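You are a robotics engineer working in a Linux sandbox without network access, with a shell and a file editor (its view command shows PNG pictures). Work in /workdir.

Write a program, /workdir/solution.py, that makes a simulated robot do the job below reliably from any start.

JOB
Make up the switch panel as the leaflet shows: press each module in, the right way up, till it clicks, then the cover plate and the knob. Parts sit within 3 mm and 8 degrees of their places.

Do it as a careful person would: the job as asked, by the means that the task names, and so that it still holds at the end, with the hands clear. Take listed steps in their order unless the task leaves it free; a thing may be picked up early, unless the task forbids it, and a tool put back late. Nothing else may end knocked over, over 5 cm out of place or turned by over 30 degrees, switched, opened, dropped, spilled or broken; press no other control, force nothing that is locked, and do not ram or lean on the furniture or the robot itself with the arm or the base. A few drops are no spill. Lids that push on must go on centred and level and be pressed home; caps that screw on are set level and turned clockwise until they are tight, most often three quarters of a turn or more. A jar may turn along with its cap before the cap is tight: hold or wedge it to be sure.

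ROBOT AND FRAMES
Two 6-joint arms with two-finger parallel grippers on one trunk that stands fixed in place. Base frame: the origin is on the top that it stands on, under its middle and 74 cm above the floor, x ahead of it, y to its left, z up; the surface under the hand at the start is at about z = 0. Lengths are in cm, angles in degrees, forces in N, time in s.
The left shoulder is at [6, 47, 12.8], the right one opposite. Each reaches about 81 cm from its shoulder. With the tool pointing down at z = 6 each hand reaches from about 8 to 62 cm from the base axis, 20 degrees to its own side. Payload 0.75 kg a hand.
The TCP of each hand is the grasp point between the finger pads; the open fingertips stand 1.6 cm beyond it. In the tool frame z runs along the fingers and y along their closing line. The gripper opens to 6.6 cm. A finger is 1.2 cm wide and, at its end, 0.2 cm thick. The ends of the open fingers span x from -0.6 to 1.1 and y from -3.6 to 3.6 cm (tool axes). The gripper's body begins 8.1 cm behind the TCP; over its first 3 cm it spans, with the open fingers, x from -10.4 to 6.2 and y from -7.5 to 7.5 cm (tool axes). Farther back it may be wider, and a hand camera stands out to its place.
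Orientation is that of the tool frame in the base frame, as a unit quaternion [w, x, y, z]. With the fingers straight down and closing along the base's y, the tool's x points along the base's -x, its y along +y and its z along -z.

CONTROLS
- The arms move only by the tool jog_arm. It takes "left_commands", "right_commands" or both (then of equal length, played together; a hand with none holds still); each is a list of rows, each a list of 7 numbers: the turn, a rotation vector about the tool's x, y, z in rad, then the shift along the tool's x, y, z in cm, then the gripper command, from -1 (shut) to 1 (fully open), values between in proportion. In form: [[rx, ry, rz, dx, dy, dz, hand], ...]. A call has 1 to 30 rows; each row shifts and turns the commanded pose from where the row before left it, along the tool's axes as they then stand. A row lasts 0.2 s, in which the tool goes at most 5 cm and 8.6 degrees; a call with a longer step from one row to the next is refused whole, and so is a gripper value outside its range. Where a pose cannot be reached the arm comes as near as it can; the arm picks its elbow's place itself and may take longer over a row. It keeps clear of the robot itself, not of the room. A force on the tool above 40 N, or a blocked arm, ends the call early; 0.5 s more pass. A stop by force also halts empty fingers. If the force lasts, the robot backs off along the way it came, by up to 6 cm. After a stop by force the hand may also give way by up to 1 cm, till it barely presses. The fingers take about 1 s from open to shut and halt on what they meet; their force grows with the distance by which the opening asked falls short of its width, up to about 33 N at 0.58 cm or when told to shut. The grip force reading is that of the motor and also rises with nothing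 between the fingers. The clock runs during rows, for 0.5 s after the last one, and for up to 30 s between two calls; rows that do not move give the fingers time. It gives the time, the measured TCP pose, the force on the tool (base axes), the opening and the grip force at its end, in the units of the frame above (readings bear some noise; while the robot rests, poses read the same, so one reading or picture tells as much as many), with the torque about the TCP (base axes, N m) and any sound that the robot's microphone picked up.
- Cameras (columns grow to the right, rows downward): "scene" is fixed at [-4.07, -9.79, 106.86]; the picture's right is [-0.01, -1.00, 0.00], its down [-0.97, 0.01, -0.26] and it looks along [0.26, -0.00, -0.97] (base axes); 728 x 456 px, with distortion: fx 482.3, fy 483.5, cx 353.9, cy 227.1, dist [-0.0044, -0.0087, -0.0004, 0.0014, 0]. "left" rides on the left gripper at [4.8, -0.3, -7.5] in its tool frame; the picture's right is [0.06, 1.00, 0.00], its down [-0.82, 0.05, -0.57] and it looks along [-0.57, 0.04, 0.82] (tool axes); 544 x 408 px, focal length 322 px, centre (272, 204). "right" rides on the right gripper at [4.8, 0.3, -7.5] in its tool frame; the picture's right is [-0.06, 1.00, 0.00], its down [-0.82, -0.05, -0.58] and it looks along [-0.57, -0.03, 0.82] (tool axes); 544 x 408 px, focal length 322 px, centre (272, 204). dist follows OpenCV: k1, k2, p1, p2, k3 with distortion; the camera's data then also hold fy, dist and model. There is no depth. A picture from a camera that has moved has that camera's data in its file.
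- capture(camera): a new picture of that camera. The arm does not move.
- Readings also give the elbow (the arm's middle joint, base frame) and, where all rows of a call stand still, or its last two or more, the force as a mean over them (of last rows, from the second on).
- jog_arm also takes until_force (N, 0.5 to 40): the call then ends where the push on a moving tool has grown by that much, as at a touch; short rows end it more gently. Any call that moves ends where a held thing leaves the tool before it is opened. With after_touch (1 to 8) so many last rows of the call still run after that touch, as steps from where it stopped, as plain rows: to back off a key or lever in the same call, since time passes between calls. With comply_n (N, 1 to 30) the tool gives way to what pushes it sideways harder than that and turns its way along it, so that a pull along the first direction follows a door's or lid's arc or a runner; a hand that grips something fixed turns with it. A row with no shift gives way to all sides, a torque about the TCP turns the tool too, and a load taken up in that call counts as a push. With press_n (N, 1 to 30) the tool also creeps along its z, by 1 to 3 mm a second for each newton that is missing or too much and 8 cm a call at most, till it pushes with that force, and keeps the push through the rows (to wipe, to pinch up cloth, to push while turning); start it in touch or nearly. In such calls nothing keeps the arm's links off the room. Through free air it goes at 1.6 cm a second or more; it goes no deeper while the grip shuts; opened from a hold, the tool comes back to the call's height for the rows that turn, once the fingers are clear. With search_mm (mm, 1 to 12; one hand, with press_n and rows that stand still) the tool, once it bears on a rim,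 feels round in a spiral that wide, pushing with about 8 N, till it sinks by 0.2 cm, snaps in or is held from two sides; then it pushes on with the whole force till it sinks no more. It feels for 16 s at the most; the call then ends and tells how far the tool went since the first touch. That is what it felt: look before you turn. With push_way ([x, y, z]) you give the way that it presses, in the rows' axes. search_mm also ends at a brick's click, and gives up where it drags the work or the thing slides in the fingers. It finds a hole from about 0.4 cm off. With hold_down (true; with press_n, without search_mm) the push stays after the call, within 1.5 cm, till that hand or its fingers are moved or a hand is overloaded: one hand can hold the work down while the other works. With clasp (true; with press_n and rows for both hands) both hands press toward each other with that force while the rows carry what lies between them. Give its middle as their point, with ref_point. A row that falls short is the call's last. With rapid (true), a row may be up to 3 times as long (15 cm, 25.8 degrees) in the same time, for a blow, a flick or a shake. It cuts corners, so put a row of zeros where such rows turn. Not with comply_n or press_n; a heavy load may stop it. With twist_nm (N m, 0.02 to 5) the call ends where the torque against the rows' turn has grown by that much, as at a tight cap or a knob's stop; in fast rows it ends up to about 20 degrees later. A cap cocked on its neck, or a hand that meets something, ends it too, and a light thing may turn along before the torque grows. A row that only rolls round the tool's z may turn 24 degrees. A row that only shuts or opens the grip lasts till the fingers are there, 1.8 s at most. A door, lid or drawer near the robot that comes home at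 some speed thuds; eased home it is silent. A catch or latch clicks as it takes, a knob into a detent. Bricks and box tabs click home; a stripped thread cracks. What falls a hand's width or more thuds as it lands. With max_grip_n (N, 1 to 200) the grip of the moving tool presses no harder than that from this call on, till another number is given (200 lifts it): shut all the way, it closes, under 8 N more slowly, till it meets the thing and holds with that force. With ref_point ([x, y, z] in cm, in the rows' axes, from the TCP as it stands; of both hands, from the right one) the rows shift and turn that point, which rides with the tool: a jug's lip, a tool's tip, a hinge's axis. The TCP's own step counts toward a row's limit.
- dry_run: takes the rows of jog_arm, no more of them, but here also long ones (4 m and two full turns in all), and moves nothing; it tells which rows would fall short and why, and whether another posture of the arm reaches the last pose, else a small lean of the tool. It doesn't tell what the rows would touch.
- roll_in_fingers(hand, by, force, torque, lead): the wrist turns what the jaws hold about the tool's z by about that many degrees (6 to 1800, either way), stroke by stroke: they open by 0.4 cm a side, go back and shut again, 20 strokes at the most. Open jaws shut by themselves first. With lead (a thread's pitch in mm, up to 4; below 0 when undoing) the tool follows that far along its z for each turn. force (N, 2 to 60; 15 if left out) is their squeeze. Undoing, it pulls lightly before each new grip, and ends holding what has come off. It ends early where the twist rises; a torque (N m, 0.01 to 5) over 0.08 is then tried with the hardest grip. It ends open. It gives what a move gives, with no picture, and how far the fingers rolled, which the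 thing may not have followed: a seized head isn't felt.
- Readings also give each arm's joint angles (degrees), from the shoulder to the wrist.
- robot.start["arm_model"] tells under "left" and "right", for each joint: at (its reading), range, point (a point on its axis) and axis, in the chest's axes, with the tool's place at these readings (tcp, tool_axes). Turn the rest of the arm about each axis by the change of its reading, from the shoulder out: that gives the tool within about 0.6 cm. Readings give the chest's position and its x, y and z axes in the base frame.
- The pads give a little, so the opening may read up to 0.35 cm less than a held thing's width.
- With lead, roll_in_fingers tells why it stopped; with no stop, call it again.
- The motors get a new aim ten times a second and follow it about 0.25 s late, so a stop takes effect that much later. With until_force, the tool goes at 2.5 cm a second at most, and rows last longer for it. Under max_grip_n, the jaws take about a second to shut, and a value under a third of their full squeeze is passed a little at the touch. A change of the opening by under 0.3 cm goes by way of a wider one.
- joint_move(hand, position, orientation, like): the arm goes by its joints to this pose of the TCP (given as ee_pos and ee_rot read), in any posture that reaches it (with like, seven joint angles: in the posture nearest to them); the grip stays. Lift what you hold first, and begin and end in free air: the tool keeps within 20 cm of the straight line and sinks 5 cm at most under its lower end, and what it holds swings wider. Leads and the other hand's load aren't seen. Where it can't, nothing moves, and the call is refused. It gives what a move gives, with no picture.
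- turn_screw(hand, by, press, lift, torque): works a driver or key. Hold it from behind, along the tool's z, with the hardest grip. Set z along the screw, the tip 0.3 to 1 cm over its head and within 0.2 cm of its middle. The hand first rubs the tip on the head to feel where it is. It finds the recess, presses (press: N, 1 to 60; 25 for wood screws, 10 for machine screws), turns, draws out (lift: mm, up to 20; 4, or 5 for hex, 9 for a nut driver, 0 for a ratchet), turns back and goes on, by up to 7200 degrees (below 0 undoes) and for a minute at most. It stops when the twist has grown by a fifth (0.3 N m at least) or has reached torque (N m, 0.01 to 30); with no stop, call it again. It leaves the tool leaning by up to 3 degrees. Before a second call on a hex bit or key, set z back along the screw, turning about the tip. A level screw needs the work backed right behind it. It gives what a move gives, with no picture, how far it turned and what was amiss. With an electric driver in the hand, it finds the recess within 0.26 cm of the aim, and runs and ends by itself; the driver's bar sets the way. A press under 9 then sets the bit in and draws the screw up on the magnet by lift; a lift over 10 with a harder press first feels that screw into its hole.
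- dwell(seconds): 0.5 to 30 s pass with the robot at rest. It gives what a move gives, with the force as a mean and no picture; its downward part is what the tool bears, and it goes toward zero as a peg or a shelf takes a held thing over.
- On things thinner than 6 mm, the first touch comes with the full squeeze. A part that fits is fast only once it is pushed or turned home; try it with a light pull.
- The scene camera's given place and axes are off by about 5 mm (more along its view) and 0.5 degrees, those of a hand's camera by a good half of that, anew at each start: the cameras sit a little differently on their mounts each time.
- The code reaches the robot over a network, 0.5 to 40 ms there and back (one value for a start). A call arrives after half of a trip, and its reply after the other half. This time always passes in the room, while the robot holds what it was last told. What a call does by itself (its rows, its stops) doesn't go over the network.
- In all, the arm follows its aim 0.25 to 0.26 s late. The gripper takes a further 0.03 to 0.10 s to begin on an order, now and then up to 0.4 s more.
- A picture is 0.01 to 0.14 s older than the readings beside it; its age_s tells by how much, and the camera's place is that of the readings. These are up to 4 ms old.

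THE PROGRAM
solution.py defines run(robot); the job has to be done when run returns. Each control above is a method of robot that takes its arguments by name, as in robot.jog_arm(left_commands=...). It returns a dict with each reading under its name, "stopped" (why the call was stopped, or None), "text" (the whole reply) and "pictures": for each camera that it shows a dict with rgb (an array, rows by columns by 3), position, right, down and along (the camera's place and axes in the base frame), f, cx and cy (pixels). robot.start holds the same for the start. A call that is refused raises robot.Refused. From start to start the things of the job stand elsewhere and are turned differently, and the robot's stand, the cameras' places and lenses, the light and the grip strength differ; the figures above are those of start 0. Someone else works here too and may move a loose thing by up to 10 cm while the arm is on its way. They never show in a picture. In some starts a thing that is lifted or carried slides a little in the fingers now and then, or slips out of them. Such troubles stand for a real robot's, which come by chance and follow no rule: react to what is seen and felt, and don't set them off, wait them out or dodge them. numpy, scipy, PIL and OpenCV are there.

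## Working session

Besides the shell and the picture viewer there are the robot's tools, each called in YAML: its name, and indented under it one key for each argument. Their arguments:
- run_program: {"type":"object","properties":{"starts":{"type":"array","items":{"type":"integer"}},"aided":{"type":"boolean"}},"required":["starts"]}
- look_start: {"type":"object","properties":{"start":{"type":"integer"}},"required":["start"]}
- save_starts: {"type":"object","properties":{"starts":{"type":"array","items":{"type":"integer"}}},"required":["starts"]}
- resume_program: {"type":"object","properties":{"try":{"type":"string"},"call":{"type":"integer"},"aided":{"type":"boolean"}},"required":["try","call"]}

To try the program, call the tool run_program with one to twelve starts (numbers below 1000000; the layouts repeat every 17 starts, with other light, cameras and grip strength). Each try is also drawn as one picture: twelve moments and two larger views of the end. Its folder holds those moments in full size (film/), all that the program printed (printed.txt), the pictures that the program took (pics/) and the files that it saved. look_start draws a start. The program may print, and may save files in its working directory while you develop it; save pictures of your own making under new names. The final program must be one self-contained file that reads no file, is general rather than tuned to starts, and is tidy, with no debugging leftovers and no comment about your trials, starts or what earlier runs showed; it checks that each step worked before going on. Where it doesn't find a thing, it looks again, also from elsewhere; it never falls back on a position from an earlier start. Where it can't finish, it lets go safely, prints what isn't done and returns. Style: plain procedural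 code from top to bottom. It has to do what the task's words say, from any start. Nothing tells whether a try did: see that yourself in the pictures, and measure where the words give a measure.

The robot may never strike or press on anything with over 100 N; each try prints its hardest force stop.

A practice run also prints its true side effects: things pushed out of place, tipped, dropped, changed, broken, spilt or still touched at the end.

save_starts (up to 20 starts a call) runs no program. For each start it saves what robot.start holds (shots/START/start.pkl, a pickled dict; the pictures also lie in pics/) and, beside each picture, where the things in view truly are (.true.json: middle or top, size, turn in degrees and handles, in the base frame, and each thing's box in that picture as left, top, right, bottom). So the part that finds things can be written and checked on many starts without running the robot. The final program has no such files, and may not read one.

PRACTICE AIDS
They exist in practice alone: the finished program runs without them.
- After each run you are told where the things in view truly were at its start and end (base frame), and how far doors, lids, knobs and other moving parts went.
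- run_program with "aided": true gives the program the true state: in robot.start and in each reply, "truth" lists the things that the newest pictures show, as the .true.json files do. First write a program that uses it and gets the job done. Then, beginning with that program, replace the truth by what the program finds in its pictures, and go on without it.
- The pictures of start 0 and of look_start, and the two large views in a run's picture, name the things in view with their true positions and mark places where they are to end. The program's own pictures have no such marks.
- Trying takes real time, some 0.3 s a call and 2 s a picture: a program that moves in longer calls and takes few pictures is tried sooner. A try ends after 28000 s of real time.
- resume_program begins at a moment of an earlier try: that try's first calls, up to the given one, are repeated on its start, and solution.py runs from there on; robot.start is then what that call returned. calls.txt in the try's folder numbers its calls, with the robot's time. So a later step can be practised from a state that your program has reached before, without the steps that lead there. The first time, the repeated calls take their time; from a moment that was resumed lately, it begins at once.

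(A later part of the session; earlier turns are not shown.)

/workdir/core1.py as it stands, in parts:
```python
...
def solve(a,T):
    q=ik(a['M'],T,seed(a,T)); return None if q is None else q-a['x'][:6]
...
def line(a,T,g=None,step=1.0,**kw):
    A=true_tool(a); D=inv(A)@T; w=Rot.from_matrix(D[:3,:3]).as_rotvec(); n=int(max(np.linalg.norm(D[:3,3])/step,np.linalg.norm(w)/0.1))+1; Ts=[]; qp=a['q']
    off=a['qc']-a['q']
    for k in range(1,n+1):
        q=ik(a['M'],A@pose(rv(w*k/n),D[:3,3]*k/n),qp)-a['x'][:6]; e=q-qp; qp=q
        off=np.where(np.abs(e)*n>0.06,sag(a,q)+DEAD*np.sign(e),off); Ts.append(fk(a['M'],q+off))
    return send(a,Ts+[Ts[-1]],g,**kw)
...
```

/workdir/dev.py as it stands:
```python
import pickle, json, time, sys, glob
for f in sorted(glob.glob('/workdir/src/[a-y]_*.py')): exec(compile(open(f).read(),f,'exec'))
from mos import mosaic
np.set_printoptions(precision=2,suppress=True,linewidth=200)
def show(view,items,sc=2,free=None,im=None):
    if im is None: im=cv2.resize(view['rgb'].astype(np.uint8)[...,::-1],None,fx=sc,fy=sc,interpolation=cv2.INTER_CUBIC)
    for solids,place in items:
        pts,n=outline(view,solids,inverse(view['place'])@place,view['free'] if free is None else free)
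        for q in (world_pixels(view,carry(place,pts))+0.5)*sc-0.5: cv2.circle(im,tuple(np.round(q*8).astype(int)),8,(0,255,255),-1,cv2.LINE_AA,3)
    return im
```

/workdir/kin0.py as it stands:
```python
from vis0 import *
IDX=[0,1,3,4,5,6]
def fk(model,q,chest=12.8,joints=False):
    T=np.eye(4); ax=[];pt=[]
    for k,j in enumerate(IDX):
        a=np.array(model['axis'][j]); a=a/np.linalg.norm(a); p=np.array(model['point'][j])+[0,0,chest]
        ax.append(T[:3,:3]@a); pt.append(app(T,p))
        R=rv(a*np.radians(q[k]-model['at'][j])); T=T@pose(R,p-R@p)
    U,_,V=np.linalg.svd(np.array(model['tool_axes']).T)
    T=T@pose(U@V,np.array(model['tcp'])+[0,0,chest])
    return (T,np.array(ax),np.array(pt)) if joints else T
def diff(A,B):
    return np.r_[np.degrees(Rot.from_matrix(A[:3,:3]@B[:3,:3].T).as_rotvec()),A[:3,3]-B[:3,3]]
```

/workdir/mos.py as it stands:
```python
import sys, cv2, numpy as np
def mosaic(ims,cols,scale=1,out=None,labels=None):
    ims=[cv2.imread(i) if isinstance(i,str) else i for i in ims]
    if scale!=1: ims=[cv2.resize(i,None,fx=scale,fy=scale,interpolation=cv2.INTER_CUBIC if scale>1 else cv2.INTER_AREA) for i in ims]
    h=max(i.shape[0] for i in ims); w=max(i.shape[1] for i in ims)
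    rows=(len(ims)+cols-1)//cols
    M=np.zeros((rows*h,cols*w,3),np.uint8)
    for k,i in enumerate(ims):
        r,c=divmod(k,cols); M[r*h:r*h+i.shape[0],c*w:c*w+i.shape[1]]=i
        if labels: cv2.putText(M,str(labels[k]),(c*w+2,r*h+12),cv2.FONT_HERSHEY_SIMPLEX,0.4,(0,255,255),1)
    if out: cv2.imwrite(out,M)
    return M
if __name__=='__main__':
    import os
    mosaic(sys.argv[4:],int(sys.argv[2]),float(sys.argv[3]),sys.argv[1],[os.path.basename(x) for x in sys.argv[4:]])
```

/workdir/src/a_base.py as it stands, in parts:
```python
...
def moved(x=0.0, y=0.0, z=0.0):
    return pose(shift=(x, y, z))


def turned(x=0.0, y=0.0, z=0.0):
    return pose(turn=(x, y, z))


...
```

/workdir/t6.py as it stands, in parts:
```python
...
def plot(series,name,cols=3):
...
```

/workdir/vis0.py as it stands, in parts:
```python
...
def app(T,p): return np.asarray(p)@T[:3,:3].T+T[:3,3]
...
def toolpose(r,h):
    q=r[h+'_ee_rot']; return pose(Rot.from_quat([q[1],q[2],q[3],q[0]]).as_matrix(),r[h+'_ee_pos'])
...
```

View /workdir/start0/pics/000_scene.png

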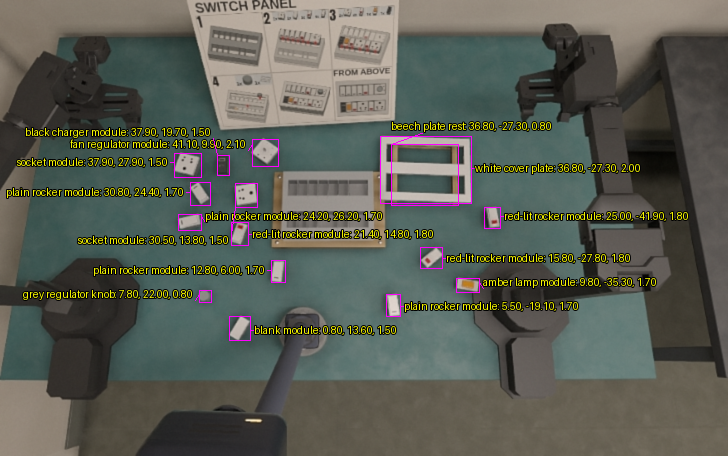

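```bash
cd /workdir && cat > t9.py <<'EOF'
exec(open('dev.py').read())
def links(side,q):
    up=moved(6,-47*side,12.8)@turned(z=side*q[0])@turned(y=q[1]); fo=up@moved(6,0,30)@turned(y=q[2])
    return fo@moved(z=30)@turned(z=side*q[3])@turned(y=q[4])@turned(z=side*q[5])@moved(z=20)
def rd(r,h):
    q=r[h+'_ee_rot']; T=moved(*r[h+'_ee_pos']); T[:3,:3]=Rotation.from_quat([q[1],q[2],q[3],q[0]]).as_matrix(); return T
for i in range(17):
    d=pickle.load(open(f'shots/{i}/start.pkl','rb'))
    th=json.load(open(f'shots/{i}/pics/000_scene.true.json'))['things']
    print(i,d['chest position'],[d['arm_model'][h]['point'][1] for h in ('left','right')],d['arm_model']['right']['range'][6],[gap(rd(d,h),links(s,np.array(d[h+'_joint angles'])[[0,1,3,4,5,6]])) for h,s in (('left',-1),('right',1))],th[0]['foot_top_z'])
LOG,ARM,W=pickle.load(open('runs/007_start0/log.pkl','rb'))
E=[]
for tag,r in LOG:
    if tag=='jog':
        for h,s in (('left',-1),('right',1)): E.append(gap(rd(r,h),links(s,np.array(r[h+'_joint angles'])[[0,1,3,4,5,6]])))
print(np.mean(E,0),np.std(E,0))
print([r for t,r in LOG if t=='jog'][20]['text'])
print({k:v for k,v in [r for t,r in LOG if t=='jog'][20].items() if k not in('text','truth')})
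EOF
python3 t9.py; ls runs/007_start0/pics | head -60
```

```text
0 [-0.01, 0.02, 12.82] [[6.0, 47.0, 0.0], [6.0, -47.0, 0.0]] [-175.0, 175.0] [array([-0.1 , -0.04, -0.03, -0.01,  0.03,  0.05]), array([-0.01,  0.06, -0.11, -0.02, -0.02,  0.03])] [0.0, 3.5]
1 [0.0, -0.01, 12.79] [[6.0, 47.0, 0.0], [6.0, -47.0, 0.0]] [-175.0, 175.0] [array([-0.07, -0.02,  0.07, -0.06,  0.03,  0.04]), array([-0.04, -0.06, -0.07,  0.01, -0.02,  0.04])] [0.0, 3.5]
2 [-0.01, 0.01, 12.82] [[6.0, 47.0, 0.0], [6.0, -47.0, 0.0]] [-175.0, 175.0] [array([ 0.09, -0.04,  0.08, -0.  ,  0.06,  0.02]), array([-0.02,  0.05, -0.06, -0.04,  0.03,  0.02])] [0.0, 3.5]
3 [0.01, 0.01, 12.81] [[6.0, 47.0, 0.0], [6.0, -47.0, 0.0]] [-175.0, 175.0] [array([ 0.02, -0.02, -0.01, -0.04,  0.  ,  0.02]), array([-0.01, -0.07, -0.14, -0.06,  0.01,  0.04])] [0.0, 3.5]
4 [0.01, 0.01, 12.8] [[6.0, 47.0, 0.0], [6.0, -47.0, 0.0]] [-175.0, 175.0] [array([ 0.09, -0.  , -0.02, -0.03, -0.01, -0.01]), array([ 0.1 , -0.07, -0.17, -0.03, -0.  ,  0.02])] [0.0, 3.5]
5 [-0.0, 0.01, 12.8] [[6.0, 47.0, 0.0], [6.0, -47.0, 0.0]] [-175.0, 175.0] [array([-0.08, -0.03, -0.04, -0.  ,  0.02,  0.04]), array([-0.04, -0.02,  0.06, -0.01, -0.06,  0.03])] [0.0, 3.5]
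6 [0.01, 0.01, 12.81] [[6.0, 47.0, 0.0], [6.0, -47.0, 0.0]] [-175.0, 175.0] [array([-0.01, -0.09,  0.04, -0.  ,  0.06,  0.08]), array([ 0.05, -0.05, -0.06, -0.01, -0.05,  0.02])] [0.0, 3.5]
7 [-0.0, 0.01, 12.79] [[6.0, 47.0, 0.0], [6.0, -47.0, 0.0]] [-175.0, 175.0] [array([ 0.05, -0.05,  0.08,  0.  ,  0.06,  0.07]), array([-0.11, -0.04,  0.03, -0.03,  0.01,  0.02])] [0.0, 3.5]
8 [0.0, -0.02, 12.79] [[6.0, 47.0, 0.0], [6.0, -47.0, 0.0]] [-175.0, 175.0] [array([-0.01, -0.01,  0.  , -0.04,  0.03,  0.02]), array([-0.  , -0.07,  0.04, -0.04,  0.01,  0.01])] [0.0, 3.5]
9 [0.01, -0.02, 12.81] [[6.0, 47.0, 0.0], [6.0, -47.0, 0.0]] [-175.0, 175.0] [array([-0.  , -0.13,  0.09, -0.04, -0.01,  0.02]), array([-0.03, -0.17, -0.02, -0.01, -0.02,  0.05])] [0.0, 3.5]
10 [0.0, 0.0, 12.79] [[6.0, 47.0, 0.0], [6.0, -47.0, 0.0]] [-175.0, 175.0] [array([-0.07, -0.1 ,  0.01, -0.06,  0.04,  0.04]), array([-0.02,  0.03,  0.06, -0.02,  0.03, -0.02])] [0.0, 3.5]
11 [-0.0, 0.01, 12.8] [[6.0, 47.0, 0.0], [6.0, -47.0, 0.0]] [-175.0, 175.0] [array([ 0.01,  0.02, -0.03, -0.05, -0.03, -0.01]), array([-0.02, -0.05, -0.06, -0.02, -0.01,  0.02])] [0.0, 3.5]
12 [0.0, -0.0, 12.8] [[6.0, 47.0, 0.0], [6.0, -47.0, 0.0]] [-175.0, 175.0] [array([-0.07, -0.09,  0.1 , -0.04,  0.05,  0.04]), array([-0.02,  0.05, -0.06, -0.04, -0.  , -0.  ])] [0.0, 3.5]
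13 [-0.01, 0.01, 12.8] [[6.0, 47.0, 0.0], [6.0, -47.0, 0.0]] [-175.0, 175.0] [array([-0.04, -0.07,  0.05, -0.03,  0.04,  0.03]), array([-0.02,  0.05, -0.06, -0.01, -0.  ,  0.02])] [0.0, 3.5]
14 [0.0, 0.01, 12.81] [[6.0, 47.0, 0.0], [6.0, -47.0, 0.0]] [-175.0, 175.0] [array([ 0.06, -0.1 ,  0.07, -0.02,  0.02,  0.05]), array([-0.  , -0.04,  0.04, -0.01, -0.02,  0.05])] [0.0, 3.5]
15 [-0.01, 0.01, 12.81] [[6.0, 47.0, 0.0], [6.0, -47.0, 0.0]] [-175.0, 175.0] [array([-0.02, -0.05,  0.  , -0.05, -0.03,  0.04]), array([-0.02, -0.05,  0.04, -0.02,  0.01,  0.05])] [0.0, 3.5]
16 [-0.02, 0.0, 12.81] [[6.0, 47.0, 0.0], [6.0, -47.0, 0.0]] [-175.0, 175.0] [array([ 0.06, -0.  ,  0.01, -0.06,  0.03,  0.03]), array([ 0.  , -0.04, -0.07, -0.03,  0.03,  0.02])] [0.0, 3.5]
[ 0.01 -0.02  0.   -0.02 -0.01  0.03] [0.08 0.07 0.08 0.03 0.04 0.03]
time_s: 81.6
left_ee_pos: [30.12, 25.1, 6.68]
left_ee_rot: [-0.024, 0.46, 0.888, -0.005]
left_force: [-0.2, -0.5, 0.8]
left_moment: [-0.01, -0.12, 0.08]
left_width: 5.9
left_grip_force: 0.1
left_joint angles: [41.5, 3.8, 0.0, 117.8, 1.4, 61.0, -14.0]
left_elbow: [11.88, 41.81, 42.29]
right_ee_pos: [31.67, -48.04, 26.55]
right_ee_rot: [0.022, 0.03, 0.999, -0.002]
right_force: [1.8, 0.8, 0.6]
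right_moment: [0.0, -0.04, 0.03]
right_width: 6.59
right_grip_force: 0.1
right_joint angles: [-2.2, -20.6, 0.0, 103.8, -0.1, 94.3, 1.1]
right_elbow: [1.0, -46.81, 43.03]
left joints allow a turn about the tool's z of: [160.0, -190.0]
chest position: [-0.01, 0.02, 12.82]
chest axes: [[1.0, 0.0, 0.0], [0.0, 1.0, 0.0], [0.0, 0.0, 1.0]]
{'stopped': None, 'time_s': 81.6, 'left_ee_pos': [30.12, 25.1, 6.68], 'left_ee_rot': [-0.024, 0.46, 0.888, -0.005], 'left_force': [-0.2, -0.5, 0.8], 'left_moment': [-0.01, -0.12, 0.08], 'left_width': 5.9, 'left_grip_force': 0.1, 'left_joint angles': [41.5, 3.8, 0.0, 117.8, 1.4, 61.0, -14.0], 'left_elbow': [11.88, 41.81, 42.29], 'right_ee_pos': [31.67, -48.04, 26.55], 'right_ee_rot': [0.022, 0.03, 0.999, -0.002], 'right_force': [1.8, 0.8, 0.6], 'right_moment': [0.0, -0.04, 0.03], 'right_width': 6.59, 'right_grip_force': 0.1, 'right_joint angles': [-2.2, -20.6, 0.0, 103.8, -0.1, 94.3, 1.1], 'right_elbow': [1.0, -46.81, 43.03], "left joints allow a turn about the tool's z of": [160.0, -190.0], 'chest position': [-0.01, 0.02, 12.82], 'chest axes': [[1.0, 0.0, 0.0], [0.0, 1.0, 0.0], [0.0, 0.0, 1.0]], 'pictures': {}, 'cmd': array([[-0.58,  0.81, -0.06, 29.89],
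       [ 0.82,  0.58,  0.01, 25.24],
       [ 0.05, -0.04, -1.  ,  6.3 ],
       [ 0.  ,  0.  ,  0.  ,  1.  ]]), 'hand': 'left', 'kw': {}}
000_left.json
000_left.png
000_right.json
000_right.png
000_scene.json
000_scene.png
003_scene.json
003_scene.png
005_right.json
005_right.png
008_right.json
008_right.png
010_right.json
010_right.png
013_right.json
013_right.png
016_right.json
016_right.png
018_right.json
018_right.png
022_right.json
022_right.png
026_right.json
026_right.png
030_left.json
030_left.png
033_left.json
033_left.png
037_left.json
037_left.png
041_left.json
041_left.png
048_left.json
048_left.png
055_left.json
055_left.png
057_left.json
057_left.png
060_left.json
060_left.png
062_left.json
062_left.png
066_right.json
066_right.png
070_right.json
070_right.png
074_left.json
074_left.png
077_right.json
077_right.png
081_right.json
081_right.png
090_left.json
090_left.png
093_left.json
093_left.png
100_left.json
100_left.png
102_left.json
102_left.png
```

```bash
cd /workdir && cat > t10.py <<'EOF'
exec(open('dev.py').read())
import kin0
from kin0 import fk,IDX
def ik(M,T,q):
    q=np.array(q,float)
    for it in range(40):
        A,ax,pt=fk(M,q,joints=True); e=kin0.diff(T,A)
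        if np.abs(e).max()<1e-4: return q
        J=np.vstack([ax.T,np.cross(ax,A[:3,3]-pt).T*np.pi/180]); d=np.linalg.solve(J.T@J+1e-5*np.eye(6),J.T@e); q+=d*min(1,15/np.abs(d).max())
    return q
import matplotlib; matplotlib.use('Agg'); import matplotlib.pyplot as plt
fig,axs=plt.subplots(3,6,figsize=(20,10))
for run,mk in (('007_start0','o'),('006_start0','x'),('005_start1','+')):
  LOG,ARM,W=pickle.load(open(f'runs/{run}/log.pkl','rb'))
  for h in ('left','right'):
    M=ARM[h]['M']; D=[]
    for tag,r in LOG:
        if tag=='jog' and r['hand']==h:
            q=ik(M,kin0.toolpose(r,h),np.array(r[h+'_joint angles'])[IDX]); qc=ik(M,r['cmd'],q)
            T,ax,pt=fk(M,q,joints=True); F=np.array(r[h+'_force']); Mo=np.array(r[h+'_moment'])
            tau=ax@Mo+np.cross(ax,T[:3,3]-pt)@F/100
            com=kin0.app(T,[0,0,-11]); g=np.einsum('ij,ij->i',np.cross(com-pt,[0,0,-1]),ax)
            D.append(np.r_[qc-q,tau,g])
    D=np.array(D)
    if len(D)==0: continue
    for j in range(6):
        axs[0,j].plot(D[:,j],D[:,6+j],mk,label=run+h); axs[1,j].plot(D[:,12+j],D[:,j],mk); axs[2,j].plot(D[:,12+j],D[:,6+j],mk)
axs[0,0].legend(); plt.tight_layout(); plt.savefig('v/st.png',dpi=80)
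EOF
python3 t10.py
```

```text
Traceback (most recent call last):
  File "/workdir/t10.py", line 11, in <module>
    import matplotlib; matplotlib.use('Agg'); import matplotlib.pyplot as plt
    ^^^^^^^^^^^^^^^^^
ModuleNotFoundError: No module named 'matplotlib'
```

```bash
cd /workdir && cat > plot.py <<'EOF'
import numpy as np, cv2
COL=[(200,0,0),(0,140,0),(0,0,220),(0,150,200),(160,0,160),(120,120,0),(0,0,0),(120,120,120)]
def panel(series,title='',w=330,h=260,line=False):
    im=np.full((h,w,3),255,np.uint8); X=np.concatenate([np.asarray(s[0],float) for s in series]); Y=np.concatenate([np.asarray(s[1],float) for s in series])
    x0,x1,y0,y1=X.min(),X.max()+1e-6,Y.min(),Y.max()+1e-6
    def P(x,y): return (int(40+(x-x0)/(x1-x0)*(w-50)),int(h-20-(y-y0)/(y1-y0)*(h-40)))
    for a,b,ax in ((x0,x1,0),(y0,y1,1)):
        st=10**np.floor(np.log10((b-a)/2.5)); st*=[1,2,5][int((b-a)/st>8)+int((b-a)/st>16)]
        for v in np.arange(np.ceil(a/st)*st,b,st):
            c=(150,)*3 if abs(v)<st/10 else (225,)*3
            if ax==0: cv2.line(im,P(v,y0),P(v,y1),c); cv2.putText(im,f'{v:.3g}' if abs(v)>st/10 else '0',(P(v,y0)[0]-10,h-5),0,0.35,(0,0,0))
            else: cv2.line(im,P(x0,v),P(x1,v),c); cv2.putText(im,f'{v:.3g}' if abs(v)>st/10 else '0',(2,P(x0,v)[1]+4),0,0.35,(0,0,0))
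    for k,s in enumerate(series):
        pts=[P(x,y) for x,y in zip(s[0],s[1])]
        for p in pts: cv2.circle(im,p,2,COL[k%8],-1)
        if line and pts: cv2.polylines(im,[np.array(pts)],False,COL[k%8],1,cv2.LINE_AA)
    cv2.putText(im,title,(45,13),0,0.45,(0,0,0)); return im
def grid(ims,cols,out):
    while len(ims)%cols: ims.append(np.full_like(ims[0],255))
    cv2.imwrite(out,np.vstack([np.hstack(ims[i:i+cols]) for i in range(0,len(ims),cols)]))
EOF
python3 - <<'EOF'
s=open('/workdir/t10.py').read()
s=s.replace("import matplotlib; matplotlib.use('Agg'); import matplotlib.pyplot as plt\nfig,axs=plt.subplots(3,6,figsize=(20,10))","import plot; DD=[]")
s=s[:s.index("    for j in range(6):")]+"    DD.append(D)\nplot.grid([plot.panel([(D[:,a+j],D[:,b+j]) for D in DD],f'J{j+1} {n}') for a,b,n in ((0,6,'tau vs off'),(12,0,'off vs g'),(12,6,'tau vs g')) for j in range(6)],6,'v/st.png')\n"
open('/workdir/t10.py','w').write(s)
EOF
python3 t10.py
```

```text
Traceback (most recent call last):
  File "/workdir/t10.py", line 13, in <module>
    LOG,ARM,W=pickle.load(open(f'runs/{run}/log.pkl','rb'))
    ^^^^^^^^^
ValueError: too many values to unpack (expected 3)
```

View /workdir/v/st.png

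```text
The path /workdir/v/st.png does not exist. Please provide a valid path.
```

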